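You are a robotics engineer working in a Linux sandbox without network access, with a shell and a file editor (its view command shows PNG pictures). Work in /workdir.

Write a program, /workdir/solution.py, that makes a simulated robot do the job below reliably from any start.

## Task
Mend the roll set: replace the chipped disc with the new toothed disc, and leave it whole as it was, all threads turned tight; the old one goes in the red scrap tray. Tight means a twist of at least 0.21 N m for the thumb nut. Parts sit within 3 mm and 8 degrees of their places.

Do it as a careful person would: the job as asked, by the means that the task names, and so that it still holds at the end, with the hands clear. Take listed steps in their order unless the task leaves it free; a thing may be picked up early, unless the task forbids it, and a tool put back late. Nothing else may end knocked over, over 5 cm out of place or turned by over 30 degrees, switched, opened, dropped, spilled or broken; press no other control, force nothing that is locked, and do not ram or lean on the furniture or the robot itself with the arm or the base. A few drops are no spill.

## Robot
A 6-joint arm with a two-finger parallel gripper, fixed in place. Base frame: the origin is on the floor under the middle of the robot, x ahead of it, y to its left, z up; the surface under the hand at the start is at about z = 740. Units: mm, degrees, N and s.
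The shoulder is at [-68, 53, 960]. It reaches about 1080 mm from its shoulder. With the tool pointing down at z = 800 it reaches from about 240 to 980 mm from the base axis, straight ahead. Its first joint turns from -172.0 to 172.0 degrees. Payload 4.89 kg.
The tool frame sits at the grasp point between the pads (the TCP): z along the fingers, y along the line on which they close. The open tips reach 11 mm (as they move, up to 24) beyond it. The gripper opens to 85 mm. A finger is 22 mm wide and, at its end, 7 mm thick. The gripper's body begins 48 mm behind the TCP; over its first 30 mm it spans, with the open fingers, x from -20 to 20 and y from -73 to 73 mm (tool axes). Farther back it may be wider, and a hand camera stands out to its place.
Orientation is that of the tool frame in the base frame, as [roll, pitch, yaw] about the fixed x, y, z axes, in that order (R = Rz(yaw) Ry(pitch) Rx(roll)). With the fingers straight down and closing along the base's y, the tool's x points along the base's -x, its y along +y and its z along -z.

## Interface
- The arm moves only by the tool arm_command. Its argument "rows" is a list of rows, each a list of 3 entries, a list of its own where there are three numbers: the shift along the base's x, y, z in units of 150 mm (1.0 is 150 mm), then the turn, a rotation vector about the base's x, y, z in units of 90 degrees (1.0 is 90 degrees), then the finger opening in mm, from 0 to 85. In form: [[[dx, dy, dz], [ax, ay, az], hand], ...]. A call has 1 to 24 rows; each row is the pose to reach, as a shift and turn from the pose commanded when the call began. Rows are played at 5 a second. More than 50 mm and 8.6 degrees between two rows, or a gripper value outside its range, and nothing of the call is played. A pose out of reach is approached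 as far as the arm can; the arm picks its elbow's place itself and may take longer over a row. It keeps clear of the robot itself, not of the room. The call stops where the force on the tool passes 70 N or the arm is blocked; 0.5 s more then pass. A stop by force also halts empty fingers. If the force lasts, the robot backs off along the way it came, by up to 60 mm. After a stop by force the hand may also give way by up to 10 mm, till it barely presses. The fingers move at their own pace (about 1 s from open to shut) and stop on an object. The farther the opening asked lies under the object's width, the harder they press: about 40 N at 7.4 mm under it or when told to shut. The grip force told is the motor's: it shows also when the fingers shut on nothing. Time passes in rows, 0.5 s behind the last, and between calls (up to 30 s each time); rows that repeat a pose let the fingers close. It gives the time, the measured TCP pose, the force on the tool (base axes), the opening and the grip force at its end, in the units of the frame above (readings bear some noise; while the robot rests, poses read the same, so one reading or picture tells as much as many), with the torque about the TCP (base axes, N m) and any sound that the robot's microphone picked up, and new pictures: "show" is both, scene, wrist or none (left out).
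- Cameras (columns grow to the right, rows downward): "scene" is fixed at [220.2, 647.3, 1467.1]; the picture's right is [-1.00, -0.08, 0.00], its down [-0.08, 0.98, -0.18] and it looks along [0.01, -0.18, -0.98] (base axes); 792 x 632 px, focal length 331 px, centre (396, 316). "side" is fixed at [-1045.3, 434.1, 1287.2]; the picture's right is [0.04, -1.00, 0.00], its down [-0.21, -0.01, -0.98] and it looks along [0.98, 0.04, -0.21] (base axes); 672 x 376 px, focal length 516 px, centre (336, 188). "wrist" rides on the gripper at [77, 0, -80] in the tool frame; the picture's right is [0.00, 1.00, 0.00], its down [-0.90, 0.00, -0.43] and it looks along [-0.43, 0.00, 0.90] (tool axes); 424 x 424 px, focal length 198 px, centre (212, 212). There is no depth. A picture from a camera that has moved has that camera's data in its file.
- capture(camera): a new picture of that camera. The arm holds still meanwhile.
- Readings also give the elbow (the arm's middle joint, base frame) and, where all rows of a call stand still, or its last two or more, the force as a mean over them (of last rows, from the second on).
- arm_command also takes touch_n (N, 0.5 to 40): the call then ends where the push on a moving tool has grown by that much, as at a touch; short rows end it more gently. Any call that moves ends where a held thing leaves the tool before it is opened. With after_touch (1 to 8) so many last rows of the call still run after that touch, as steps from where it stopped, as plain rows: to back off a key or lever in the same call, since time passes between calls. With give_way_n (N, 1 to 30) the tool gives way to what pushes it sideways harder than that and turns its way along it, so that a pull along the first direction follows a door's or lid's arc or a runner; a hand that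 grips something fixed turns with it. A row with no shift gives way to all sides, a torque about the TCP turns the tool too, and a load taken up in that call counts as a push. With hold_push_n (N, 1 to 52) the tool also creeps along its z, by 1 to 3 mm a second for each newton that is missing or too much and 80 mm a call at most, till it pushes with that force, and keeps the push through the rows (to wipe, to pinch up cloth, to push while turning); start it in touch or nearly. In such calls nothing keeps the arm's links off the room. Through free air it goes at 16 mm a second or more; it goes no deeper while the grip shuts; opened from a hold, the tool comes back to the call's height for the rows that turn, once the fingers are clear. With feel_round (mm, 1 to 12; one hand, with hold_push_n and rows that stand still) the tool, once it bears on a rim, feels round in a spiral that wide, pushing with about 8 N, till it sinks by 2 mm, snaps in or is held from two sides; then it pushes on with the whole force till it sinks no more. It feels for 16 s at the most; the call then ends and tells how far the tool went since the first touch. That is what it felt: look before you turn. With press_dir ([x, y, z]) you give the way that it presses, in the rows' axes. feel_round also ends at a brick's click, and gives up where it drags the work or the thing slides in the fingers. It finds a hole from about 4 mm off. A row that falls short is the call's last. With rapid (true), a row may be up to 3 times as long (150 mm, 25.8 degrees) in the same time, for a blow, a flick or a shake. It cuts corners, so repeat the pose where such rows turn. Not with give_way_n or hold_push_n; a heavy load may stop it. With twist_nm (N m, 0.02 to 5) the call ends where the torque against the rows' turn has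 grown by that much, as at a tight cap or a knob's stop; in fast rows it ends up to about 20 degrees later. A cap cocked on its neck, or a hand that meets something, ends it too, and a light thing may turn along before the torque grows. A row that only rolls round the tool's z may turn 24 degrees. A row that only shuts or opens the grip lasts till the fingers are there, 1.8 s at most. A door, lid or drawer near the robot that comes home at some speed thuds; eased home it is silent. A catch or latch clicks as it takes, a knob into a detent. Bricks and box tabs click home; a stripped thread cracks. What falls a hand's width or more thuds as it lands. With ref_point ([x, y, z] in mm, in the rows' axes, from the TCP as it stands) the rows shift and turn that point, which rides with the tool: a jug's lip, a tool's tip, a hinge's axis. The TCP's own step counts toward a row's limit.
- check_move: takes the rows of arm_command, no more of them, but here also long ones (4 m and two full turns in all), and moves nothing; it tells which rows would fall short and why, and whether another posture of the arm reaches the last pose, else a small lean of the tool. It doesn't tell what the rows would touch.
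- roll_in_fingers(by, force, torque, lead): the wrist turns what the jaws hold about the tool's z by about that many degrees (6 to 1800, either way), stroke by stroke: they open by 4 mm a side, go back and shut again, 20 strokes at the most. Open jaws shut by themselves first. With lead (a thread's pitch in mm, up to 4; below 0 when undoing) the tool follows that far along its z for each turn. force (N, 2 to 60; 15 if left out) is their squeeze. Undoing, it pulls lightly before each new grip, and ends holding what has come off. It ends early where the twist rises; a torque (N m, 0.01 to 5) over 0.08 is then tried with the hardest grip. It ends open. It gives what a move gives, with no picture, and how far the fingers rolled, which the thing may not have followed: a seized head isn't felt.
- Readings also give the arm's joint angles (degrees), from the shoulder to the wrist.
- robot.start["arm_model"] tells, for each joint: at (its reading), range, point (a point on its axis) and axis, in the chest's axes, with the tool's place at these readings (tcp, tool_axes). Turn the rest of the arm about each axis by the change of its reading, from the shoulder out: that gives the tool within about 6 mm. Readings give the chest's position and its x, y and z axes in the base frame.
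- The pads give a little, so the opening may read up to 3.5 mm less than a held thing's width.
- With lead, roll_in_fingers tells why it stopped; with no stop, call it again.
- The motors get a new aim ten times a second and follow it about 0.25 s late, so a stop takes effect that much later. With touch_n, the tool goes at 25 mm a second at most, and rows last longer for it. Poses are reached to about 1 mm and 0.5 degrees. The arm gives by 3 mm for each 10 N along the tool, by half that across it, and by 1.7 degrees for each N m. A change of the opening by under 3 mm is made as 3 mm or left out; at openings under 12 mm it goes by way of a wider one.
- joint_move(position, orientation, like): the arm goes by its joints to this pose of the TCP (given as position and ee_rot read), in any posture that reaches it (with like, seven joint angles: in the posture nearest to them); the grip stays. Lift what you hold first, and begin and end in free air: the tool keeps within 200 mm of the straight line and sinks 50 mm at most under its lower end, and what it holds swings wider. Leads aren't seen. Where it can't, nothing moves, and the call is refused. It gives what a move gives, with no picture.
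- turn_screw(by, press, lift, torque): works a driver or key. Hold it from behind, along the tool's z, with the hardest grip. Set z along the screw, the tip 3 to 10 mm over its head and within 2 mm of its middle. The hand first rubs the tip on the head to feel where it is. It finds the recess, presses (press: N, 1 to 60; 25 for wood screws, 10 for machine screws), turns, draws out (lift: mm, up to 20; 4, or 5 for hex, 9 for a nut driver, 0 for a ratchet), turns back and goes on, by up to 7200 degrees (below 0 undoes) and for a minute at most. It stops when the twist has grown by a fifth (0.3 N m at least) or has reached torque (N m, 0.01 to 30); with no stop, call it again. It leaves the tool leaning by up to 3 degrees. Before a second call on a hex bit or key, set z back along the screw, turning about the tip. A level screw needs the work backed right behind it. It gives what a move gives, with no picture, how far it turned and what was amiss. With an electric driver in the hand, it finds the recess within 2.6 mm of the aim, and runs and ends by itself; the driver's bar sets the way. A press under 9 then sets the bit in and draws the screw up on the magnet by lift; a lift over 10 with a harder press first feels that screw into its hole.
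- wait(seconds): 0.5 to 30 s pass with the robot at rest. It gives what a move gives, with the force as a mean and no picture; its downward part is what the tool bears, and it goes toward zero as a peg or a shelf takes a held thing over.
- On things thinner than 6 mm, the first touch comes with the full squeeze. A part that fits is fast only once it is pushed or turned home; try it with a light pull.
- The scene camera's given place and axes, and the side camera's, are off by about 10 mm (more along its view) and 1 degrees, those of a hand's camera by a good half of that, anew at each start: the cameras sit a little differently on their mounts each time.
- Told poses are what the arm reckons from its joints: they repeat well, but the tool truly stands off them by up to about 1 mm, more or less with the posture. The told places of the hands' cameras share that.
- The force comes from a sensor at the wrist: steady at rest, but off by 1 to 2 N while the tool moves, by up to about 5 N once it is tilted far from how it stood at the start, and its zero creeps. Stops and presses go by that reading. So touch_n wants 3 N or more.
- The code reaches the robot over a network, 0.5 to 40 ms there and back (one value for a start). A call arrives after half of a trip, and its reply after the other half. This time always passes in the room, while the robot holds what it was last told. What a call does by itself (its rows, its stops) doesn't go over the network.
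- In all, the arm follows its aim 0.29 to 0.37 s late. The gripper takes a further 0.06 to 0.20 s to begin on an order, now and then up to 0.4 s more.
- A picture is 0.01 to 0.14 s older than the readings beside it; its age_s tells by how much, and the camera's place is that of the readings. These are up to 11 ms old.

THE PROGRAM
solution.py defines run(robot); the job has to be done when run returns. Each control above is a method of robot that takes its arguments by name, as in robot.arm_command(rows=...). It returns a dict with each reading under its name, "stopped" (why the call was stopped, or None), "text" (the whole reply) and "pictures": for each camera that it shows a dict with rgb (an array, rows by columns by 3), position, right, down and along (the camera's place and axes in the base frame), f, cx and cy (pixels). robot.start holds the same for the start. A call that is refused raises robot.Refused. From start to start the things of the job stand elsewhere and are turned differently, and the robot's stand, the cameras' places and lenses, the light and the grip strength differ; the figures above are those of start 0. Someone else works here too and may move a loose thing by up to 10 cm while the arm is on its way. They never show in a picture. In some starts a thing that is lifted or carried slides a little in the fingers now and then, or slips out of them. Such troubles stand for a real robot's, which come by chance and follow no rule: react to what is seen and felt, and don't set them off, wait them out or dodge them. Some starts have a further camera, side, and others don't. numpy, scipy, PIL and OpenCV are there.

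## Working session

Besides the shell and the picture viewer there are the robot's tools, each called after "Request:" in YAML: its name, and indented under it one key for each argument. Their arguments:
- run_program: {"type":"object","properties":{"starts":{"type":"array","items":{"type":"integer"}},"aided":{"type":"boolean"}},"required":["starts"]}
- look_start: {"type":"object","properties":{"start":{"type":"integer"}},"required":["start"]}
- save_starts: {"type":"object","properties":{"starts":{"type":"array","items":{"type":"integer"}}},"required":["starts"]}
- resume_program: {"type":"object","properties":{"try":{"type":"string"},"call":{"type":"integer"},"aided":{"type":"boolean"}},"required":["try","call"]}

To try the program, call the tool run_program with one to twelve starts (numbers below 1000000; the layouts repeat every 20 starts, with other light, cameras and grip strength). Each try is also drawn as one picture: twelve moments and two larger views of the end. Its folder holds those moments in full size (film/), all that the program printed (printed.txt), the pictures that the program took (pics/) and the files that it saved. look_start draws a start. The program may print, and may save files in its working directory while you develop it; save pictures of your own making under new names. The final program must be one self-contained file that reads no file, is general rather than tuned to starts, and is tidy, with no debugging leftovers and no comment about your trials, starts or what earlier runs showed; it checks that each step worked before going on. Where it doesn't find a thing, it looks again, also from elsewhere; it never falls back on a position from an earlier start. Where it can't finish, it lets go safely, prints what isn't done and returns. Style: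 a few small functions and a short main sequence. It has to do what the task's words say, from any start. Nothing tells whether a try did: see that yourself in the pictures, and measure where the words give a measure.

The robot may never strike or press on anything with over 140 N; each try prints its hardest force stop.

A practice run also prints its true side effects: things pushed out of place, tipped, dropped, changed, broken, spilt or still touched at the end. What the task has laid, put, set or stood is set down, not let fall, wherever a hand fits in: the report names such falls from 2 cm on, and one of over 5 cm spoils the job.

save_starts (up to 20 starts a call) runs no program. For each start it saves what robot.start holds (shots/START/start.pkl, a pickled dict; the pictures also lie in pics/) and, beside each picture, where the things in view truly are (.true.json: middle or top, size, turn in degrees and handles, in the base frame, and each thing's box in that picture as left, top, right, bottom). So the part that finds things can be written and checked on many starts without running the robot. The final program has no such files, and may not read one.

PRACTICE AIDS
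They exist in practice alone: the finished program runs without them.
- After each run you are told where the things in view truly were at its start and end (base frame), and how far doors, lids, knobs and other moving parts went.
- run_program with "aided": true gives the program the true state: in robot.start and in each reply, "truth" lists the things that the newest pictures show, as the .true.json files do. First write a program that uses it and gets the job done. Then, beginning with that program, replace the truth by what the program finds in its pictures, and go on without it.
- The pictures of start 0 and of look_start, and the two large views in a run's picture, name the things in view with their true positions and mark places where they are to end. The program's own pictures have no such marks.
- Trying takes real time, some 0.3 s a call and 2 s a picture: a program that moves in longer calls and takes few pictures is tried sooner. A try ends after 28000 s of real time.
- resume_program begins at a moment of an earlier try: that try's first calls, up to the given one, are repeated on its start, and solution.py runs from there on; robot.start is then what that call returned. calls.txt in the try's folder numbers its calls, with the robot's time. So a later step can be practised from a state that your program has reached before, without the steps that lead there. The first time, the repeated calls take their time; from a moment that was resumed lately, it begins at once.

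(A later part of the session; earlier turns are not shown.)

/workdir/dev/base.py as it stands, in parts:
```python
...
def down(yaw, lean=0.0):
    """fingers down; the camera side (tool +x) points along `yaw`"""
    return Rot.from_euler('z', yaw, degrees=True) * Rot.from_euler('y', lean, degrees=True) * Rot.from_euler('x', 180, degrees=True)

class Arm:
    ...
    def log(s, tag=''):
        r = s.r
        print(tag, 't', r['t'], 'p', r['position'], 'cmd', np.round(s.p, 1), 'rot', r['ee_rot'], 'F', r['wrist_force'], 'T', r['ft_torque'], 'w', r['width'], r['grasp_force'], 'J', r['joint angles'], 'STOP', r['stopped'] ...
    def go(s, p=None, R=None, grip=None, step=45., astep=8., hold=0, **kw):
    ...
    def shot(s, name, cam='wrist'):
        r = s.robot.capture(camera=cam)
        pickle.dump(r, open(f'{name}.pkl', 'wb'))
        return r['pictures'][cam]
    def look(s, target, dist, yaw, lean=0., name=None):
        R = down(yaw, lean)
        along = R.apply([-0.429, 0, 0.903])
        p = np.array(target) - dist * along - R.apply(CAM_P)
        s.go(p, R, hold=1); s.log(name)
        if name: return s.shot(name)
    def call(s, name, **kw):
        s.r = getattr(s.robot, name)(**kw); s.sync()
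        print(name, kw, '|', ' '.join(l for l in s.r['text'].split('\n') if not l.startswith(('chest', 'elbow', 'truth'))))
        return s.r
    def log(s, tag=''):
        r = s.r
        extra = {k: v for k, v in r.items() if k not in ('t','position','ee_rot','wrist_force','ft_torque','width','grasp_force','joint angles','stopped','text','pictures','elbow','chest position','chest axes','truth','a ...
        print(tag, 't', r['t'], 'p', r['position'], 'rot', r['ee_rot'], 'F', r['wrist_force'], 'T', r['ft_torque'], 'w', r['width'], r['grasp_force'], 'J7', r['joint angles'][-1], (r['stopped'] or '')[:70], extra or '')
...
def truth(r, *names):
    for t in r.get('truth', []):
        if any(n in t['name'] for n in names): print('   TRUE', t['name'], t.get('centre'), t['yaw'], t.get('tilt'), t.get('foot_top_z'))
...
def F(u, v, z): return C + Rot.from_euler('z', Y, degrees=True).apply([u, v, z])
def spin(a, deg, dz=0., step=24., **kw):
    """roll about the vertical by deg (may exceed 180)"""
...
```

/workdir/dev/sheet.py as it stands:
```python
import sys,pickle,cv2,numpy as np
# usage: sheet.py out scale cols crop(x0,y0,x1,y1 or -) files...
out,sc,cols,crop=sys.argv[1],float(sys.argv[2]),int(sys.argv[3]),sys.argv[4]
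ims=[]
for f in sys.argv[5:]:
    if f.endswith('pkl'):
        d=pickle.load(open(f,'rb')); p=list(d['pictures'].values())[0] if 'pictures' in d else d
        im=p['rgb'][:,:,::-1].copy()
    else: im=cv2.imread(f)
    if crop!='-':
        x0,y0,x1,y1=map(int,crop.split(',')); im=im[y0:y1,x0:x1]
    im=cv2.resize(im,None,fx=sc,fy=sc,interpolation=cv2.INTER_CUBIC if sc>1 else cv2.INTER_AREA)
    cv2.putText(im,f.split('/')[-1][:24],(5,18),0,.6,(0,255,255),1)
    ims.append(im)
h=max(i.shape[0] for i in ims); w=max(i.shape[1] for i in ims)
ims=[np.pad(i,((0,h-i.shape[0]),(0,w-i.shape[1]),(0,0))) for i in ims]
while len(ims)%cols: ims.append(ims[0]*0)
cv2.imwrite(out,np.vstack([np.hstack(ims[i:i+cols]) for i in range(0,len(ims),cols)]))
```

View /workdir/v/b.jpg

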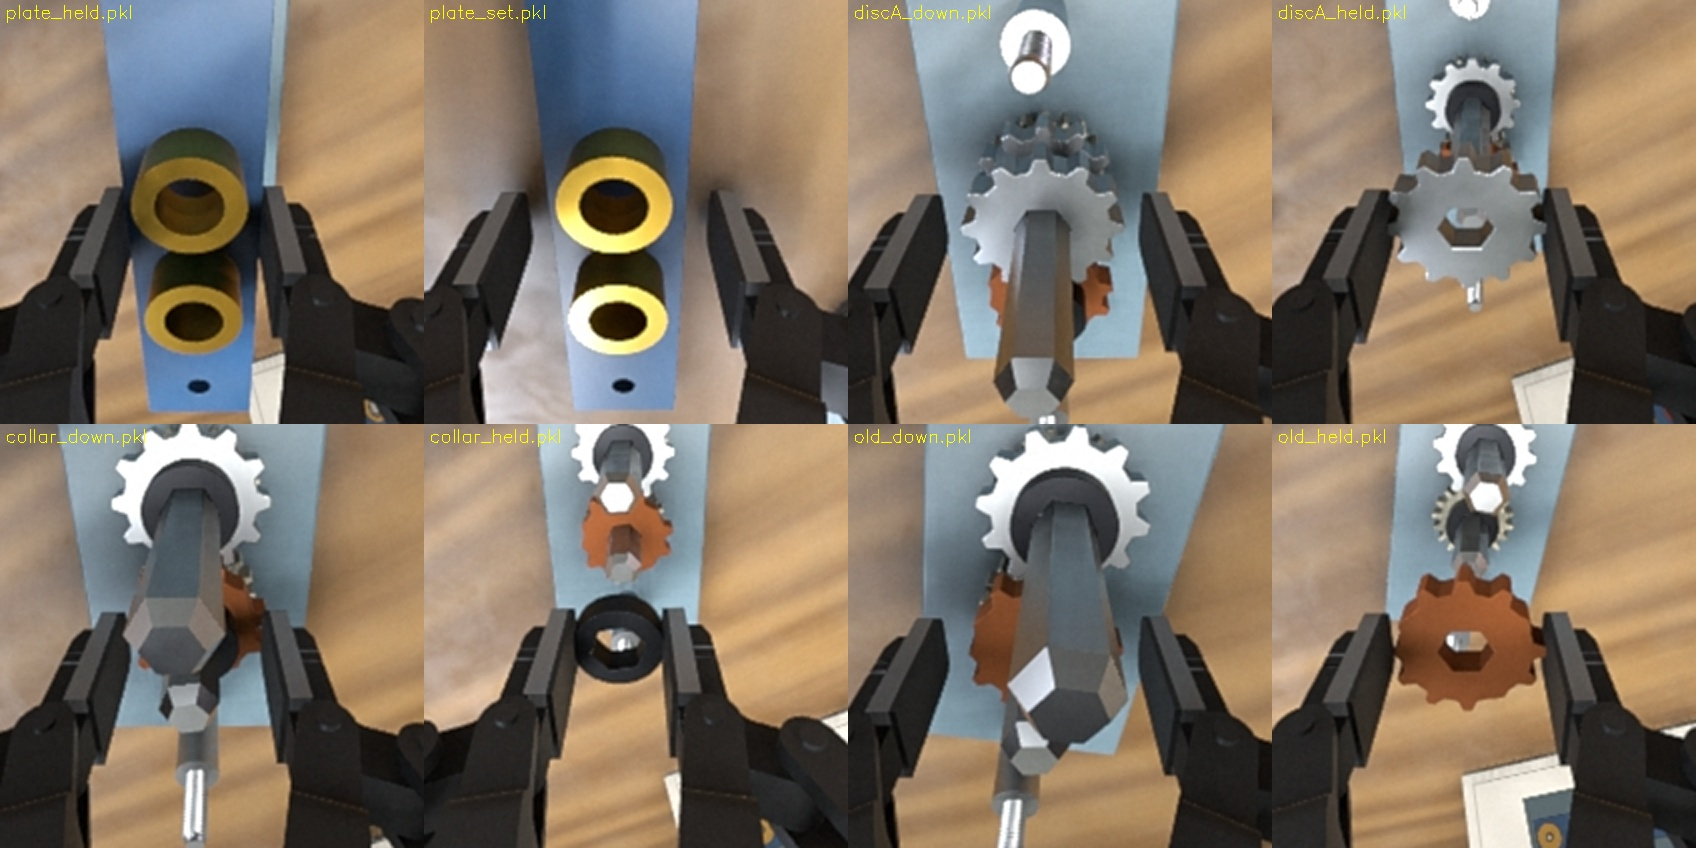

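View /workdir/v/a.jpg

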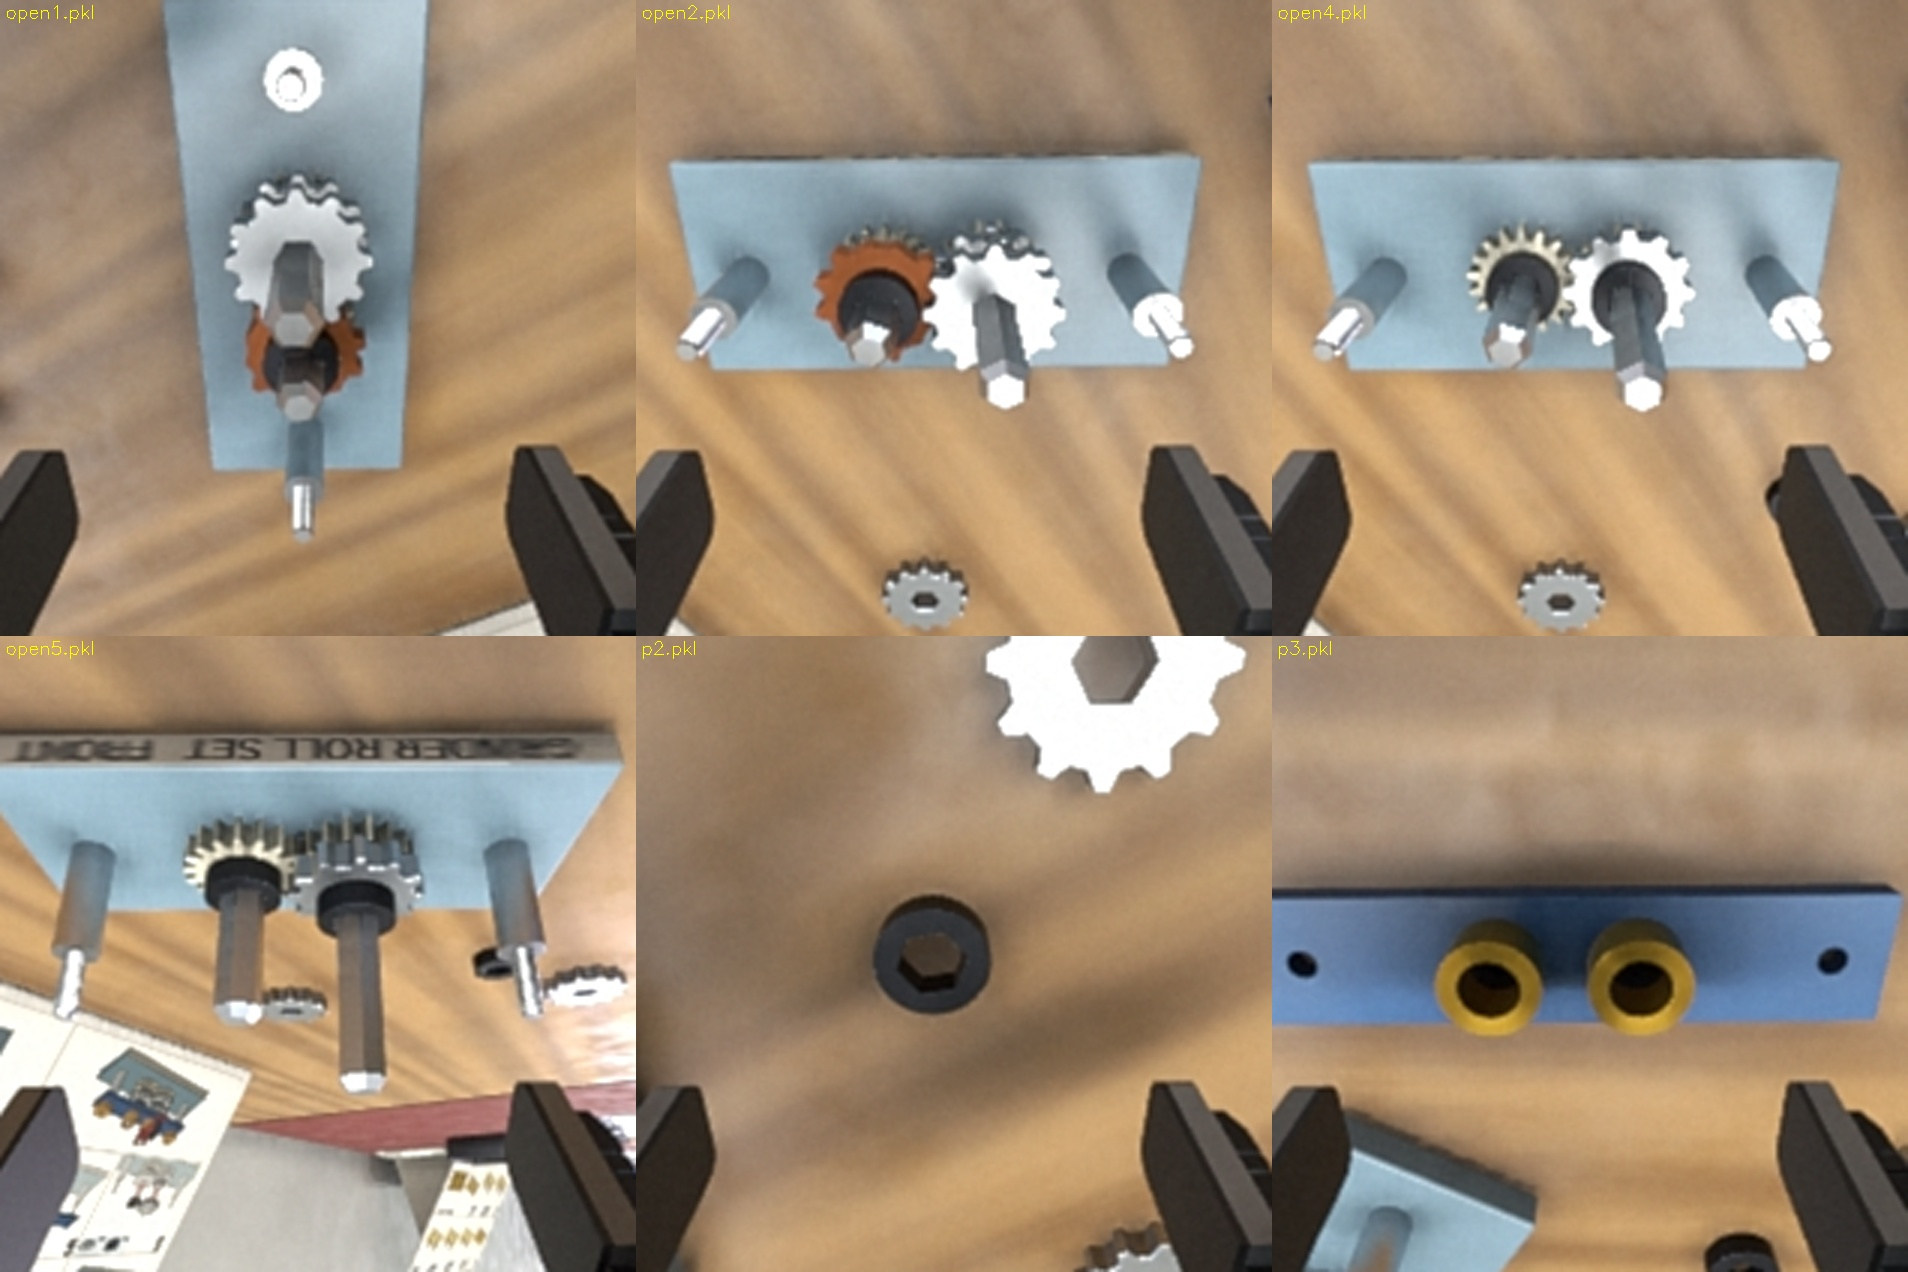

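```bash
cd /workdir; cat > dev/e6.py <<'EOF'
def take(a, p, R, w, size, name):
    p = np.array(p, float)
    a.go([a.p[0], a.p[1], 930]); a.go([p[0], p[1], 930], R, w); a.go(p + [0, 0, 25]); a.go(p, step=5, touch_n=5); a.log('down ' + name)
    a.go(grip=size - 10); a.log('grip')
    a.go([p[0], p[1], 930]); a.shot(name + '_held')
def tests(a, name, u, yaw, z0, z1, offs):
    a.go(F(u, 0, 930), down(yaw))
    for du, dv, dy in offs:
        a.go(F(u + du, dv, z0), down(yaw + dy), hold=1)
        a.go(F(u + du, dv, z1), step=2, touch_n=6); a.log(f'{name} {du} {dv} {dy} depth {z0 - a.r["position"][2]:.1f} of {z0 - z1}')
        a.go(F(u + du, dv, z0), step=10)
    a.shot(name + '_after')
def seat(a, name, u, yaw, z0, z1, w):
    a.go(F(u, 0, z0), down(yaw), hold=1)
    a.go(F(u, 0, z1 - 4), step=3, touch_n=6); a.log(f'seat {name} {z1}')
    a.go(grip=w); a.shot(name + '_seated'); a.go(F(u, 0, 930))
def run(robot):
    a = Arm(robot)
    R0 = down(180 + Y)
    take(a, [322, 716, 741.5 + 21.4], down(223), 60, 47, 'new')
    tests(a, 'new', 20, 190 + Y, 850, 832, [(0, 0, 0), (1.5, 0, 0), (2.5, 0, 0), (0, 1.5, 0), (0, 2.5, 0), (0, 0, 5), (0, 0, 10), (0, 0, 15)])
    seat(a, 'new', 20, 190 + Y, 850, 799, 60)
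    take(a, [220, 620, 741.5 + 23.8], R0, 42, 28, 'collar')
    seat(a, 'collar', 20, 180 + Y, 852, 811, 42)
    take(a, [149.5, 640.2, 741.5 + 21.4], R0, 60, 47, 'discA')
    seat(a, 'discA', -20, 180 + Y, 872, 809, 60)
    take(a, [170.2, 479.3, 741.5 + 22.5], down(135), 55, 40, 'plate')
    tests(a, 'plate', 0, 180 + Y, 872, 828, [(0, 0, 0), (1.2, 0, 0), (0, 1.2, 0), (0, 0, 1), (2, 0, 0)])
    seat(a, 'plate', 0, 180 + Y, 872, 821, 55)
    take(a, [470.2, 300.2, 742 + 23.7], R0, 42, 30, 'nut0')
    tests(a, 'nut', -76, 180 + Y, 850, 836, [(0, 0, 0), (1, 0, 0), (0, 1, 0), (2, 0, 0), (0, 2, 0)])
    a.go(F(-76, 0, 850), R0); spin(a, a.r['joint angles'][-1] + 160)
    a.go(F(-76, 0, 836), step=2, touch_n=6); a.log('on stud'); a.shot('nut_on')
    truth(robot.capture(camera='wrist'), 'nut')
EOF
cat dev/base.py dev/e6.py > solution.py
```

```text
(no output)
```

Request:
resume_program:
  try: "006_start2"
  call: 197
  aided: true

```text
start 2: the program ran to its end; ended at 484 s after 120 calls; force stops 0; side effects: rolls nut0 is still touched; picture: runs/007_start2/film.png
truly, at the start (base frame, mm): roll frame middle [357.0, 520.0, 792.0], turned 14.0 degrees; drive gear middle [338.0, 516.0, 761.0], turned 14.0 degrees; drive gear middle [377.0, 525.0, 761.0], turned 24.0 degrees; toothed disc middle [338.0, 516.0, 771.0], turned 14.0 degrees; spacing collar middle [338.0, 516.0, 781.0], turned 14.0 degrees; toothed disc middle [322.0, 716.0, 745.0], turned 43.0 degrees; toothed disc middle [338.0, 516.0, 791.0], turned 14.0 degrees; bearing plate middle [357.0, 520.0, 810.0], turned 14.0 degrees; hand crank middle [344.0, 489.0, 842.0], turned 14.0 degrees; thumb nut middle [284.0, 502.0, 814.0], turned 14.0 degrees; thumb nut middle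 [431.0, 538.0, 814.0], turned 14.0 degrees; chipped disc middle [377.0, 525.0, 781.0], turned 24.0 degrees; red scrap tray top [617.0, 263.0, 744.0], turned -10.0 degrees
truly, at the end (base frame, mm): roll frame middle [357.0, 520.0, 792.0], turned 14.0 degrees; drive gear middle [338.0, 515.0, 761.0], turned 14.0 degrees; drive gear middle [377.0, 525.0, 761.0], turned 24.0 degrees; toothed disc middle [338.0, 515.0, 771.0], turned 14.0 degrees; spacing collar middle [338.0, 515.0, 781.0], turned 14.0 degrees; toothed disc middle [377.0, 525.0, 781.0], turned 24.0 degrees; toothed disc middle [338.0, 515.0, 791.0], turned 14.0 degrees; bearing plate middle [358.0, 520.0, 810.0], turned 14.0 degrees; hand crank middle [406.0, 354.0, 760.0], turned 14.0 degrees; thumb nut middle [284.0, 502.0, 826.0], turned 48.0 degrees; thumb nut middle [469.0, 380.0, 747.0], turned -94.0 degrees; chipped disc middle [617.0, 264.0, 749.0], turned 80.0 degrees; red scrap tray top [617.0, 263.0, 744.0], turned -10.0 degrees; leaflet middle [533.0, 829.0, 873.0], turned -48.0 degrees; scrap tray middle [617.0, 263.0, 752.0], turned -10.0 degrees
as was aske {"joints allow a turn about the tool's z of": [130.0, -210.0], 'stopped in row 7': "the force on the tool changed by as much as was asked; the commanded pose now lies on the row's line, as far along as the tool got"}
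nut 1 0 0 depth 3.7 of 14 t 467.9 p [284.6, 502.0, 846.3] rot [-179.9, 0.0, -166.1] F [0.1, -0.1, -1.2] T [-0.04, 0.02, -0.01] w 29.1 35.9 J7 37.9 stopped in row 4: the force on the tool changed by as much as was aske {"joints allow a turn about the tool's z of": [130.0, -210.0], 'stopped in row 4': "the force on the tool changed by as much as was asked; the commanded pose now lies on the row's line, as far along as the tool got"}
nut 0 1 0 depth 3.0 of 14 t 471.3 p [283.5, 503.0, 847.0] rot [-179.9, 0.0, -166.6] F [0.5, 0.5, -0.7] T [-0.03, 0.06, 0.02] w 29.1 36.4 J7 38.5 stopped in row 5: the force on the tool changed by as much as was aske {"joints allow a turn about the tool's z of": [130.0, -210.0], 'stopped in row 5': "the force on the tool changed by as much as was asked; the commanded pose now lies on the row's line, as far along as the tool got"}
nut 2 0 0 depth 3.0 of 14 t 474.6 p [285.7, 503.2, 847.0] rot [179.6, 0.1, -166.1] F [0.2, 0.6, -1.1] T [-0.04, -0.01, 0.0] w 29.1 36.1 J7 37.7 stopped in row 4: the force on the tool changed by as much as was aske {"joints allow a turn about the tool's z of": [130.0, -210.0], 'stopped in row 4': "the force on the tool changed by as much as was asked; the commanded pose now lies on the row's line, as far along as the tool got"}
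nut 0 2 0 depth 3.1 of 14 t 477.9 p [282.5, 503.3, 846.9] rot [-179.9, -0.1, -166.1] F [0.4, 0.1, -0.7] T [0.04, 0.06, 0.02] w 29.1 36.0 J7 38.2 stopped in row 4: the force on the tool changed by as much as was aske {"joints allow a turn about the tool's z of": [130.0, -210.0], 'stopped in row 4': "the force on the tool changed by as much as was asked; the commanded pose now lies on the row's line, as far along as the tool got"}
on stud t 483.6 p [283.8, 501.8, 846.1] rot [179.8, 0.0, 31.4] F [0.2, 0.2, -1.6] T [-0.03, 0.03, 0.01] w 29.1 36.1 J7 -159.4 stopped in row 5: the force on the tool changed by as much as was aske {"joints allow a turn about the tool's z of": [330.0, -10.0], 'stopped in row 5': "the force on the tool changed by as much as was asked; the commanded pose now lies on the row's line, as far along as the tool got"}
   TRUE thumb nut [284.0, 502.0, 826.0] 48.0 0 [819.0, 833.0]
   TRUE thumb nut [469.0, 380.0, 747.0] -94.0 0 [740.0, 754.0]
```

```bash
cd /workdir; R=$(ls -d runs/* | tail -1); echo $R; cut -c1-190 $R/printed.txt | sed 's/{.*//' ; tail -1 $R/calls.txt
```

```text
runs/007_start2
down new t 323.8 p [322.3, 716.6, 762.7] rot [-180.0, 0.3, -136.8] F [0.5, -0.4, 0.0] T [0.06, 0.09, 0.03] w 60.1 0.1 J7 16.6  
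grip t 325.2 p [322.3, 716.6, 762.8] rot [-180.0, 0.3, -137.2] F [0.8, 0.1, 0.4] T [0.0, 0.09, 0.03] w 48.1 42.1 J7 17.1  
new 0 0 0 depth 18.6 of 18 t 332.0 p [377.5, 525.3, 831.4] rot [179.9, 0.2, -156.2] F [0.4, -0.2, -0.7] T [0.02, 0.03, 0.01] w 48.1 41.8 J7 22.4  
new 1.5 0 0 depth 18.1 of 18 t 336.5 p [378.1, 525.5, 831.9] rot [-180.0, 0.1, -156.2] F [-1.1, -2.1, -0.3] T [-0.08, 0.06, 0.01] w 48.1 41.6 J7 22.4  
new 2.5 0 0 depth 9.6 of 18 t 340.6 p [378.8, 525.5, 840.4] rot [179.9, 0.1, -156.2] F [-1.7, -0.5, -1.0] T [-0.01, 0.03, 0.0] w 48.1 42.3 J7 22.3 stopped in row 8: the force on the tool cha
new 0 1.5 0 depth 9.7 of 18 t 344.6 p [377.6, 526.2, 840.3] rot [-180.0, 0.1, -156.2] F [0.5, -2.3, -0.4] T [-0.06, 0.09, -0.03] w 48.1 41.7 J7 22.5 stopped in row 8: the force on the tool c
new 0 2.5 0 depth 8.0 of 18 t 348.4 p [376.7, 527.5, 842.0] rot [-180.0, 0.2, -156.2] F [2.4, -1.7, -0.6] T [-0.07, 0.02, 0.01] w 48.1 41.7 J7 22.7 stopped in row 7: the force on the tool ch
new 0 0 5 depth 9.1 of 18 t 352.2 p [376.8, 525.4, 840.9] rot [-179.8, -0.5, -151.4] F [1.7, 0.0, -0.9] T [0.06, -0.05, 0.0] w 48.1 42.1 J7 17.7 stopped in row 7: the force on the tool chang
new 0 0 10 depth 10.6 of 18 t 356.3 p [377.6, 525.4, 839.4] rot [-179.9, 0.4, -146.0] F [3.2, 0.1, -0.5] T [-0.04, -0.04, 0.0] w 48.1 42.0 J7 12.3 stopped in row 8: the force on the tool cha
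new 0 0 15 depth 8.4 of 18 t 360.4 p [376.5, 525.2, 841.6] rot [179.9, 0.1, -141.3] F [2.4, -0.4, -0.7] T [0.0, 0.05, 0.01] w 48.1 41.9 J7 7.5 stopped in row 8: the force on the tool changed
seat new 799 t 364.2 p [376.3, 525.0, 840.8] rot [179.6, 0.1, -156.0] F [2.1, 0.1, -1.0] T [-0.01, 0.12, 0.01] w 48.1 41.8 J7 22.1 stopped in row 6: the force on the tool changed by as much 
down collar t 372.2 p [219.2, 620.1, 764.9] rot [-179.6, -0.4, -166.1] F [0.2, 0.0, -0.5] T [0.03, 0.03, 0.02] w 42.1 0.1 J7 49.6  
grip t 373.6 p [219.2, 620.1, 764.9] rot [-179.6, -0.4, -166.1] F [0.2, 0.4, 0.1] T [-0.03, 0.03, 0.02] w 28.1 36.6 J7 49.6  
seat collar 811 t 380.6 p [376.1, 524.5, 810.6] rot [-179.6, -0.4, -166.1] F [0.0, 0.5, 0.5] T [-0.03, 0.0, 0.02] w 28.1 36.7 J7 32.5 stopped in row 15: the force on the tool changed by as m
down discA t 389.1 p [149.9, 640.5, 763.2] rot [179.7, 0.1, -166.6] F [0.6, 0.0, 0.1] T [0.02, 0.1, 0.01] w 60.1 0.0 J7 56.7  
grip t 390.3 p [149.9, 640.5, 763.2] rot [179.7, 0.1, -166.6] F [0.4, -0.2, 0.0] T [0.04, 0.08, 0.02] w 48.1 42.1 J7 56.7  
seat discA 809 t 399.1 p [338.5, 515.8, 809.3] rot [179.7, 0.1, -166.6] F [0.6, 0.3, 0.0] T [0.04, 0.06, 0.02] w 48.1 41.8 J7 35.0 stopped in row 23: the force on the tool changed by as much
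down plate t 407.8 p [169.7, 479.2, 763.9] rot [-180.0, 0.0, 135.4] F [0.3, 0.2, -0.4] T [0.0, 0.03, 0.01] w 55.1 0.0 J7 105.9  
grip t 409.2 p [169.6, 479.2, 764.1] rot [-180.0, 0.0, 135.4] F [-0.1, 0.1, 0.0] T [0.08, -0.04, 0.03] w 40.0 39.8 J7 105.9  
plate 0 0 0 depth 44.4 of 44 t 419.4 p [357.1, 519.6, 827.6] rot [-179.9, 0.0, -166.2] F [0.3, -0.4, -2.8] T [0.06, 0.03, 0.01] w 40.0 40.1 J7 33.5  
plate 1.2 0 0 depth 42.3 of 44 t 427.3 p [357.5, 519.7, 829.7] rot [-179.9, 0.0, -166.2] F [-0.3, 0.3, -3.7] T [-0.03, 0.05, 0.03] w 40.0 39.6 J7 33.5 stopped in row 22: the force on the too
plate 0 1.2 0 depth 7.3 of 44 t 431.9 p [357.9, 521.2, 864.7] rot [-179.9, 0.0, -166.2] F [0.2, -0.1, -3.6] T [0.03, 0.03, 0.01] w 40.0 39.2 J7 33.6 stopped in row 7: the force on the tool c
plate 0 0 1 depth 29.1 of 44 t 437.8 p [357.1, 520.9, 842.9] rot [-179.9, 0.4, -165.2] F [-0.5, 0.1, -3.6] T [-0.05, 0.01, 0.02] w 40.0 39.9 J7 32.7 stopped in row 18: the force on the tool 
plate 2 0 0 depth 6.9 of 44 t 441.9 p [358.8, 521.1, 865.1] rot [179.9, -0.7, -166.1] F [-0.1, 0.2, -3.7] T [-0.02, 0.02, -0.01] w 40.0 39.5 J7 33.2 stopped in row 6: the force on the tool c
seat plate 821 t 448.4 p [357.6, 519.7, 820.9] rot [179.8, -0.3, -166.1] F [0.1, -0.1, -2.5] T [0.02, 0.01, 0.02] w 40.0 39.7 J7 33.2 stopped in row 19: the force on the tool changed by as m
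down nut0 t 456.7 p [470.8, 300.5, 766.1] rot [-179.8, 0.5, -166.1] F [0.2, -0.1, -0.4] T [0.03, 0.06, 0.02] w 41.6 0.1 J7 7.1  
grip t 458.1 p [470.8, 300.5, 766.1] rot [-179.8, 0.5, -166.1] F [0.0, -0.4, -0.4] T [0.07, 0.05, 0.02] w 29.1 36.4 J7 7.1  
nut 0 0 0 depth 9.2 of 14 t 464.7 p [284.3, 502.3, 840.8] rot [-179.8, 0.5, -166.1] F [0.2, 0.0, -0.1] T [0.02, 0.0, 0.02] w 29.1 36.2 J7 38.1 stopped in row 7: the force on the tool changed
nut 1 0 0 depth 3.7 of 14 t 467.9 p [284.6, 502.0, 846.3] rot [-179.9, 0.0, -166.1] F [0.1, -0.1, -1.2] T [-0.04, 0.02, -0.01] w 29.1 35.9 J7 37.9 stopped in row 4: the force on the tool cha
nut 0 1 0 depth 3.0 of 14 t 471.3 p [283.5, 503.0, 847.0] rot [-179.9, 0.0, -166.6] F [0.5, 0.5, -0.7] T [-0.03, 0.06, 0.02] w 29.1 36.4 J7 38.5 stopped in row 5: the force on the tool chang
nut 2 0 0 depth 3.0 of 14 t 474.6 p [285.7, 503.2, 847.0] rot [179.6, 0.1, -166.1] F [0.2, 0.6, -1.1] T [-0.04, -0.01, 0.0] w 29.1 36.1 J7 37.7 stopped in row 4: the force on the tool change
nut 0 2 0 depth 3.1 of 14 t 477.9 p [282.5, 503.3, 846.9] rot [-179.9, -0.1, -166.1] F [0.4, 0.1, -0.7] T [0.04, 0.06, 0.02] w 29.1 36.0 J7 38.2 stopped in row 4: the force on the tool chang
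on stud t 483.6 p [283.8, 501.8, 846.1] rot [179.8, 0.0, 31.4] F [0.2, 0.2, -1.6] T [-0.03, 0.03, 0.01] w 29.1 36.1 J7 -159.4 stopped in row 5: the force on the tool changed by as much as wa
   TRUE thumb nut [284.0, 502.0, 826.0] 48.0 0 [819.0, 833.0]
   TRUE thumb nut [469.0, 380.0, 747.0] -94.0 0 [740.0, 754.0]
317 483.6 s capture
```

```bash
cd /workdir; cat > dev/e7.py <<'EOF'
def run(robot):
    a = Arm(robot); a.grip = 20
    a.go(a.p + [0, 0, 6]); a.log('up')
    def show(tag):
        print(tag, 'err', np.round(np.array(a.r['position']) - a.p, 2), np.round((Rot.from_euler('xyz', a.r['ee_rot'], degrees=True) * a.R.inv()).as_rotvec(degrees=True), 2), 't', a.r['t'])
    for d in ([0,0,0],[0,0,0],[.3,0,0],[.3,0,0],[-.3,0,0],[0,.3,0],[0,-.3,0],[0,0,2],[0,0,-2],[0,0,5],[0,0,-5],[0,0,10],[0,0,-10],[0,0,10],[0,0,-10],[1,0,0],[-1,0,0],[3,0,0],[-3,0,0],[0,0,30],[0,0,-30],[0,0,30],[0,0,-30]):
        a.go(a.p + d); show(str(d))
    for i in range(3):
        a.go(a.p + [0,0,10], step=1); show('slow up'); a.go(a.p - [0,0,10], step=1); show('slow down')
    for i in range(2):
        a.go(a.p + [0,0,10], hold=3); show('hold up'); a.go(a.p - [0,0,10], hold=3); show('hold down')
    a.go(F(-76, 1.5, 850), down(31.4)); show('over')
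    a.go(F(-76, 1.5, 836), step=1.5, touch_n=4); a.log('touch')
    a.call('arm_command', rows=[[[0,0,0],[0,0,0],20]]*2, hold_push_n=8, feel_round=3)
    truth(robot.capture(camera='wrist'), 'nut')
    a.R = down(31.4)
    a.p[2] -= 1
    for i in range(9):
        spin(a, -320, -1.11, twist_nm=0.15); a.log('turn')
        if a.r['stopped']: break
        a.go(grip=40); spin(a, 320); a.go(grip=20); a.log('grip')
    truth(robot.capture(camera='wrist'), 'nut')
    a.r = robot.wait(seconds=.5); a.log('rest')
    for i in range(14):
        spin(a, -2); a.log('creep')
        if abs(a.r['ft_torque'][2]) > .5: break
    truth(robot.capture(camera='wrist'), 'nut')
    a.go(grip=40); a.go(a.p + [0, 0, 100]); a.go(F(-60, -75, 930), down(270 + Y), 0); a.go(F(-60, -75, 768)); a.log()
    a.go(F(-60, -45, 768), step=1.5, touch_n=30); a.log('push')
    truth(robot.capture(camera='wrist'), 'frame')
EOF
cat dev/base.py dev/e7.py > solution.py
```

```text
(no output)
```

Request:
resume_program:
  try: "007_start2"
  call: 317
  aided: true

```text
start 2: the program ran to its end; ended at 620 s after 86 calls; force stops 0; side effects: rolls base is still touched; picture: runs/008_start2/film.png
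truly, at the start (base frame, mm): roll frame middle [357.0, 520.0, 792.0], turned 14.0 degrees; drive gear middle [338.0, 516.0, 761.0], turned 14.0 degrees; drive gear middle [377.0, 525.0, 761.0], turned 24.0 degrees; toothed disc middle [338.0, 516.0, 771.0], turned 14.0 degrees; spacing collar middle [338.0, 516.0, 781.0], turned 14.0 degrees; toothed disc middle [322.0, 716.0, 745.0], turned 43.0 degrees; toothed disc middle [338.0, 516.0, 791.0], turned 14.0 degrees; bearing plate middle [357.0, 520.0, 810.0], turned 14.0 degrees; hand crank middle [344.0, 489.0, 842.0], turned 14.0 degrees; thumb nut middle [284.0, 502.0, 814.0], turned 14.0 degrees; thumb nut middle [431.0, 538.0, 814.0], turned 14.0 degrees; chipped disc middle [377.0, 525.0, 781.0], turned 24.0 degrees; red scrap tray top [617.0, 263.0, 744.0], turned -10.0 degrees
truly, at the end (base frame, mm): roll frame middle [357.0, 523.0, 792.0], turned 12.0 degrees; drive gear middle [337.0, 519.0, 761.0], turned 12.0 degrees; drive gear middle [376.0, 527.0, 761.0], turned 22.0 degrees; toothed disc middle [337.0, 519.0, 771.0], turned 12.0 degrees; spacing collar middle [376.0, 527.0, 771.0], turned 22.0 degrees; spacing collar middle [337.0, 519.0, 781.0], turned 12.0 degrees; toothed disc middle [376.0, 527.0, 781.0], turned 22.0 degrees; toothed disc middle [337.0, 519.0, 791.0], turned 12.0 degrees; spacing collar middle [376.0, 527.0, 791.0], turned 23.0 degrees; bearing plate middle [357.0, 523.0, 810.0], turned 12.0 degrees; hand crank middle [406.0, 354.0, 760.0], turned 14.0 degrees; thumb nut middle [282.0, 507.0, 814.0], turned 30.0 degrees; thumb nut middle [469.0, 380.0, 747.0], turned -94.0 degrees; chipped disc middle [617.0, 264.0, 749.0], turned 80.0 degrees; red scrap tray top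 [617.0, 263.0, 744.0], turned -10.0 degrees; scrap tray middle [617.0, 263.0, 752.0], turned -10.0 degrees
ints allow a turn about the tool's z of": [70.0, -270.0]}
creep t 598.3 p [283.8, 501.5, 834.1] rot [179.9, -0.2, 131.3] F [0.3, 0.4, -0.7] T [-0.06, 0.07, 0.43] w 29.6 36.7 J7 100.4  {"joints allow a turn about the tool's z of": [70.0, -270.0]}
creep t 599.1 p [283.7, 501.6, 834.0] rot [-180.0, -0.2, 129.4] F [0.0, 0.0, -0.7] T [0.02, -0.07, 0.39] w 29.6 37.2 J7 102.3  {"joints allow a turn about the tool's z of": [70.0, -270.0]}
creep t 599.9 p [283.7, 501.6, 834.0] rot [180.0, -0.2, 127.3] F [0.4, 0.6, -0.5] T [-0.06, 0.08, 0.34] w 29.9 37.8 J7 104.4  {"joints allow a turn about the tool's z of": [70.0, -280.0]}
creep t 600.8 p [283.7, 501.7, 834.0] rot [-180.0, -0.2, 125.2] F [-0.6, -0.4, 0.0] T [-0.01, 0.02, 0.34] w 29.9 38.3 J7 106.5  {"joints allow a turn about the tool's z of": [60.0, -280.0]}
creep t 601.6 p [283.7, 501.7, 834.0] rot [180.0, -0.2, 123.1] F [0.0, 0.4, -0.8] T [-0.05, 0.06, 0.3] w 29.9 37.4 J7 108.7  {"joints allow a turn about the tool's z of": [60.0, -280.0]}
creep t 602.5 p [283.6, 501.8, 834.0] rot [180.0, -0.2, 121.3] F [0.4, 0.1, -0.5] T [-0.03, 0.09, 0.26] w 29.9 38.3 J7 110.5  {"joints allow a turn about the tool's z of": [60.0, -280.0]}
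creep t 603.3 p [283.6, 501.8, 833.9] rot [180.0, -0.2, 118.9] F [0.2, 0.1, -0.6] T [0.01, 0.05, 0.24] w 29.9 37.9 J7 112.9  {"joints allow a turn about the tool's z of": [60.0, -280.0]}
creep t 604.1 p [283.8, 501.4, 834.0] rot [179.9, -0.2, 117.1] F [0.1, -0.1, -0.1] T [0.03, -0.04, 0.15] w 29.9 37.4 J7 114.6  {"joints allow a turn about the tool's z of": [60.0, -290.0]}
creep t 605.0 p [283.8, 501.5, 834.0] rot [179.9, -0.2, 115.0] F [-0.2, 0.0, -0.6] T [0.03, -0.07, 0.14] w 29.6 37.1 J7 116.8  {"joints allow a turn about the tool's z of": [50.0, -290.0]}
creep t 605.8 p [283.8, 501.5, 833.9] rot [179.9, -0.2, 112.7] F [-0.4, 0.1, -0.7] T [-0.02, -0.05, 0.1] w 29.6 36.7 J7 119.0  {"joints allow a turn about the tool's z of": [50.0, -290.0]}
   TRUE thumb nut [283.0, 501.0, 814.0] 32.0 0 [807.0, 821.0]
   TRUE thumb nut [469.0, 380.0, 747.0] -94.0 0 [740.0, 754.0]
 t 614.8 p [317.6, 432.5, 768.2] rot [180.0, 0.1, -72.4] F [0.2, 0.3, -0.3] T [-0.03, 0.02, 0.0] w 0.0 28.6 J7 -63.9  {"joints allow a turn about the tool's z of": [230.0, -110.0]}
push t 619.7 p [310.9, 455.8, 769.3] rot [179.9, -0.9, -72.6] F [2.2, -20.2, 6.6] T [-0.3, -0.06, -0.09] w 0.0 28.3 J7 -60.7  {"joints allow a turn about the tool's z of": [230.0, -110.0]}
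   TRUE roll frame [357.0, 523.0, 792.0] 12.0 0 [740.0, 844.0]
```

```bash
cd /workdir; R=$(ls -d runs/* | tail -1); echo $R; sed 's/{"joints.*//' $R/printed.txt | cut -c1-600 | grep -v 469.0 ; tail -1 $R/calls.txt
```

```text
runs/008_start2
up t 484.4 p [283.8, 502.5, 852.3] rot [179.8, 0.0, 31.4] F [0.6, 0.2, -1.8] T [-0.01, 0.09, 0.0] w 29.1 36.2 J7 -159.4  
[0, 0, 0] err [0.1 0.7 0.4] [0. 0. 0.] t 485.3
[0, 0, 0] err [0.1 0.6 0.4] [0. 0. 0.] t 486.1
[0.3, 0, 0] err [-0.2  0.6  0.4] [0. 0. 0.] t 487.0
[0.3, 0, 0] err [0.7 0.7 0.3] [0. 0. 0.] t 487.8
[-0.3, 0, 0] err [0.7 0.7 0.1] [0. 0. 0.] t 488.7
[0, 0.3, 0] err [0.7 0.4 0.1] [0. 0. 0.] t 489.5
[0, -0.3, 0] err [0.7 0.7 0.1] [0. 0. 0.] t 490.3
[0, 0, 2] err [-0.6  0.7  0.1] [0. 0. 0.] t 491.2
[0, 0, -2] err [-0.5  0.5  0.1] [0. 0. 0.] t 492.0
[0, 0, 5] err [-0.3  0.5 -0.1] [0. 0. 0.] t 492.9
[0, 0, -5] err [-0.1  0.6  0.1] [0. 0. 0.] t 493.7
[0, 0, 10] err [-0.2  0.9  0.6] [0. 0. 0.] t 494.6
[0, 0, -10] err [-0.2  0.3  0. ] [0. 0. 0.] t 495.4
[0, 0, 10] err [-0.2  0.4  0.2] [0. 0. 0.] t 496.2
[0, 0, -10] err [-0.1  0.7  0.2] [0. 0. 0.] t 497.1
[1, 0, 0] err [ 0.   0.6 -0.2] [0. 0. 0.] t 497.9
[-1, 0, 0] err [-0.2  0.5  0.5] [0. 0. 0.] t 498.8
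[3, 0, 0] err [0.4 0.6 0. ] [ 0.  -0.   0.3] t 499.7
[-3, 0, 0] err [ 0.   0.5 -0.2] [-0.   0.   0.4] t 500.6
[0, 0, 30] err [0.  0.5 0.5] [-0.   0.   0.4] t 501.4
[0, 0, -30] err [0.2 0.8 0.3] [-0.   0.   0.4] t 502.2
[0, 0, 30] err [-0.2  0.4  0. ] [-0.   0.   0.4] t 503.1
[0, 0, -30] err [0.  0.6 0.2] [-0.   0.   0.4] t 503.9
slow up err [0.  0.4 0.5] [-0.   0.   0.4] t 506.6
slow down err [-0.1  0.5  0.3] [-0.   0.   0.4] t 509.2
slow up err [-0.1  0.3  0.6] [-0.   0.   0.4] t 511.8
slow down err [-0.3  0.7  0.4] [-0.   0.   0.4] t 514.5
slow up err [-0.2  0.4  0.8] [-0.   0.   0.4] t 517.1
slow down err [-0.1  0.1  0.5] [-0.   0.   0.4] t 519.8
hold up err [-0.1  0.4  0. ] [-0.   0.   0.4] t 521.2
hold down err [-0.1  0.2  0.3] [-0.   0.   0.4] t 522.6
hold up err [-0.1  0.2  0.3] [-0.   0.   0.4] t 524.1
hold down err [-0.1  0.4  0.5] [-0.   0.   0.4] t 525.5
over err [-0.54  0.97  0.5 ] [-0.17 -0.1   0.4 ] t 526.4
touch t 528.0 p [282.7, 504.3, 846.7] rot [179.8, 0.0, 31.8] F [-0.1, 0.3, -0.5] T [0.01, -0.01, 0.0] w 29.1 35.5 J7 -159.7 stopped in row 6: the force on the tool changed by as much as was aske 
arm_command {'rows': [[[0, 0, 0], [0, 0, 0], 20], [[0, 0, 0], [0, 0, 0], 20]], 'hold_push_n': 8, 'feel_round': 3} | t: 532.7 position: [283.4, 500.9, 841.6] ee_rot: [179.9, -0.3, 31.9] wrist_force: [-0.2, 0.0, 0.0] mean force: [-0.11, -0.9, 5.48] ft_torque: [0.04, 0.02, 0.01] width: 29.1 grasp_force: 36.1 joint angles: [52.0, 20.8, 0.0, 113.6, 134.6, 90.2, -159.9] joints allow a turn about the tool's z of: [330.0, -10.0] the tool went since the first touch: [0.4, -3.0, -5.4] stopped in row 2: it sank and bears again, or is held from two sides; the commanded pose is now the measured one
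   TRUE thumb nut [283.0, 501.0, 821.0] 48.0 0 [814.0, 828.0]
turn t 536.2 p [283.7, 500.6, 840.3] rot [179.9, -0.2, 72.1] F [-0.2, 0.1, -0.8] T [0.03, 0.0, 0.05] w 29.1 35.5 J7 159.7  
grip t 542.1 p [283.0, 501.1, 840.5] rot [179.5, -0.2, 31.9] F [0.5, -1.2, -0.9] T [-0.06, -0.07, 0.02] w 29.9 36.1 J7 -159.8  {'mean force': [0.3, -0.73, -0.69], "joints allow a turn about the tool's z of": [330.0, -10.0]}
turn t 545.5 p [283.6, 500.7, 839.3] rot [179.6, -0.1, 71.6] F [0.2, -3.0, -0.1] T [0.01, 0.03, 0.04] w 29.9 36.1 J7 160.4  
grip t 551.5 p [283.4, 501.1, 839.5] rot [179.6, -0.1, 31.9] F [0.8, -1.0, -0.5] T [-0.07, 0.01, -0.02] w 29.6 37.0 J7 -159.9  {'mean force': [0.53, -0.75, -0.56], "joints allow a turn about the tool's z of": [330.0, -10.0]}
turn t 555.7 p [283.6, 501.1, 838.3] rot [179.6, -0.2, 71.8] F [0.3, 0.2, -0.9] T [0.0, 0.0, 0.04] w 29.6 37.3 J7 160.2  
grip t 561.9 p [283.2, 501.1, 838.1] rot [179.9, -0.5, 31.9] F [0.4, 0.1, -1.1] T [0.0, 0.08, 0.02] w 28.9 35.6 J7 -159.9  {'mean force': [0.15, -0.06, -0.89], "joints allow a turn about the tool's z of": [330.0, -10.0]}
turn t 565.3 p [283.6, 501.1, 836.8] rot [179.8, -0.2, 71.8] F [0.4, 0.3, -0.3] T [0.0, 0.02, 0.04] w 28.9 34.6 J7 160.1  
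grip t 571.0 p [283.6, 501.5, 836.9] rot [180.0, -0.5, 31.9] F [-0.2, 0.3, -0.5] T [-0.01, 0.01, 0.0] w 29.9 36.3 J7 -160.0  {'mean force': [-0.18, 0.47, -0.39], "joints allow a turn about the tool's z of": [330.0, -10.0]}
turn t 574.5 p [283.7, 501.2, 836.1] rot [179.9, -0.2, 71.8] F [0.1, 0.2, -0.6] T [-0.04, -0.03, 0.04] w 29.9 35.9 J7 160.0  
grip t 580.4 p [282.9, 501.0, 835.9] rot [179.7, -0.5, 31.9] F [1.0, -0.7, -0.4] T [-0.02, 0.01, 0.03] w 29.6 37.1 J7 -159.8  {'mean force': [0.62, -0.18, -0.54], "joints allow a turn about the tool's z of": [330.0, -10.0]}
turn t 583.8 p [283.3, 500.8, 835.1] rot [179.6, -0.2, 71.6] F [0.4, -2.9, 0.1] T [-0.04, 0.04, 0.03] w 29.6 37.5 J7 160.3  
grip t 590.0 p [283.2, 501.1, 835.2] rot [179.8, -0.3, 31.9] F [-0.8, 1.1, -0.2] T [0.04, 0.0, 0.01] w 28.9 35.4 J7 -160.0  {'mean force': [-0.32, 0.83, -0.37], "joints allow a turn about the tool's z of": [330.0, -10.0]}
turn t 593.0 p [283.9, 501.3, 834.1] rot [179.9, -0.3, 136.9] F [-1.7, -1.0, -0.8] T [0.03, -0.08, 0.08] w 28.9 37.6 J7 94.7 stopped in row 13: the torque grew by the amount asked; the commanded  
   TRUE thumb nut [283.0, 501.0, 814.0] 32.0 0 [807.0, 821.0]
rest t 594.0 p [284.0, 501.3, 834.1] rot [179.9, -0.2, 140.4] F [-1.4, -1.3, 1.5] T [0.03, 0.01, -0.26] w 29.1 35.7 J7 91.3  {'mean force': [-0.33, -0.06, -0.3]}
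creep t 594.9 p [284.0, 501.3, 834.1] rot [179.9, -0.2, 139.0] F [0.2, 0.2, -0.6] T [-0.03, 0.02, 0.21] w 29.1 35.0 J7 92.8  
creep t 595.7 p [283.9, 501.4, 834.1] rot [179.9, -0.2, 137.3] F [-0.1, -0.1, -0.5] T [0.0, -0.01, 0.31] w 29.1 35.0 J7 94.5  
creep t 596.6 p [283.9, 501.4, 834.1] rot [179.9, -0.2, 135.4] F [0.0, 0.0, -0.9] T [-0.04, 0.04, 0.46] w 29.1 35.7 J7 96.3  
creep t 597.4 p [283.8, 501.5, 834.1] rot [179.9, -0.2, 133.7] F [0.5, 0.9, -0.4] T [-0.07, 0.06, 0.5] w 29.1 37.3 J7 98.1  
creep t 598.3 p [283.8, 501.5, 834.1] rot [179.9, -0.2, 131.3] F [0.3, 0.4, -0.7] T [-0.06, 0.07, 0.43] w 29.6 36.7 J7 100.4  
creep t 599.1 p [283.7, 501.6, 834.0] rot [-180.0, -0.2, 129.4] F [0.0, 0.0, -0.7] T [0.02, -0.07, 0.39] w 29.6 37.2 J7 102.3  
creep t 599.9 p [283.7, 501.6, 834.0] rot [180.0, -0.2, 127.3] F [0.4, 0.6, -0.5] T [-0.06, 0.08, 0.34] w 29.9 37.8 J7 104.4  
creep t 600.8 p [283.7, 501.7, 834.0] rot [-180.0, -0.2, 125.2] F [-0.6, -0.4, 0.0] T [-0.01, 0.02, 0.34] w 29.9 38.3 J7 106.5  
creep t 601.6 p [283.7, 501.7, 834.0] rot [180.0, -0.2, 123.1] F [0.0, 0.4, -0.8] T [-0.05, 0.06, 0.3] w 29.9 37.4 J7 108.7  
creep t 602.5 p [283.6, 501.8, 834.0] rot [180.0, -0.2, 121.3] F [0.4, 0.1, -0.5] T [-0.03, 0.09, 0.26] w 29.9 38.3 J7 110.5  
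creep t 603.3 p [283.6, 501.8, 833.9] rot [180.0, -0.2, 118.9] F [0.2, 0.1, -0.6] T [0.01, 0.05, 0.24] w 29.9 37.9 J7 112.9  
creep t 604.1 p [283.8, 501.4, 834.0] rot [179.9, -0.2, 117.1] F [0.1, -0.1, -0.1] T [0.03, -0.04, 0.15] w 29.9 37.4 J7 114.6  
creep t 605.0 p [283.8, 501.5, 834.0] rot [179.9, -0.2, 115.0] F [-0.2, 0.0, -0.6] T [0.03, -0.07, 0.14] w 29.6 37.1 J7 116.8  
creep t 605.8 p [283.8, 501.5, 833.9] rot [179.9, -0.2, 112.7] F [-0.4, 0.1, -0.7] T [-0.02, -0.05, 0.1] w 29.6 36.7 J7 119.0  
   TRUE thumb nut [283.0, 501.0, 814.0] 32.0 0 [807.0, 821.0]
 t 614.8 p [317.6, 432.5, 768.2] rot [180.0, 0.1, -72.4] F [0.2, 0.3, -0.3] T [-0.03, 0.02, 0.0] w 0.0 28.6 J7 -63.9  
push t 619.7 p [310.9, 455.8, 769.3] rot [179.9, -0.9, -72.6] F [2.2, -20.2, 6.6] T [-0.3, -0.06, -0.09] w 0.0 28.3 J7 -60.7  
   TRUE roll frame [357.0, 523.0, 792.0] 12.0 0 [740.0, 844.0]
403 619.7 s capture
```

```bash
cd /workdir
cat > dev/e8.py <<'EOF'
def run(robot):
    a = Arm(robot)
    fr = [t for t in robot.start['truth'] if t['name'] == 'roll frame'][0]
    c = np.array(fr['centre'], float); c[2] = 800; y = fr['yaw']
    az = np.degrees(np.arctan2(c[1], c[0] - 60))
    for i, d in enumerate((0, 25)):
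        t = np.radians(az + d)
        a.go([60 + 560 * np.cos(t), 560 * np.sin(t), 1120], down(180 + az + d), hold=1); a.shot(f's{i}')
    t = np.radians(az)
    a.go([60 + 560 * np.cos(t), 560 * np.sin(t), 1050], down(180 + az))
    for i, (d, dist) in enumerate(((-135, 260), (-45, 215), (45, 215), (135, 260))):
        a.look(c, dist, 180 + az + d * .9, 0, f'c{i}')
    a.go(a.p + [0, 0, 50], down(180 + az))
    for cam in ('wrist', 'scene'):
        print(robot.capture(camera=cam)['truth'])
EOF
cat dev/base.py dev/e8.py > solution.py
```

```text
(no output)
```

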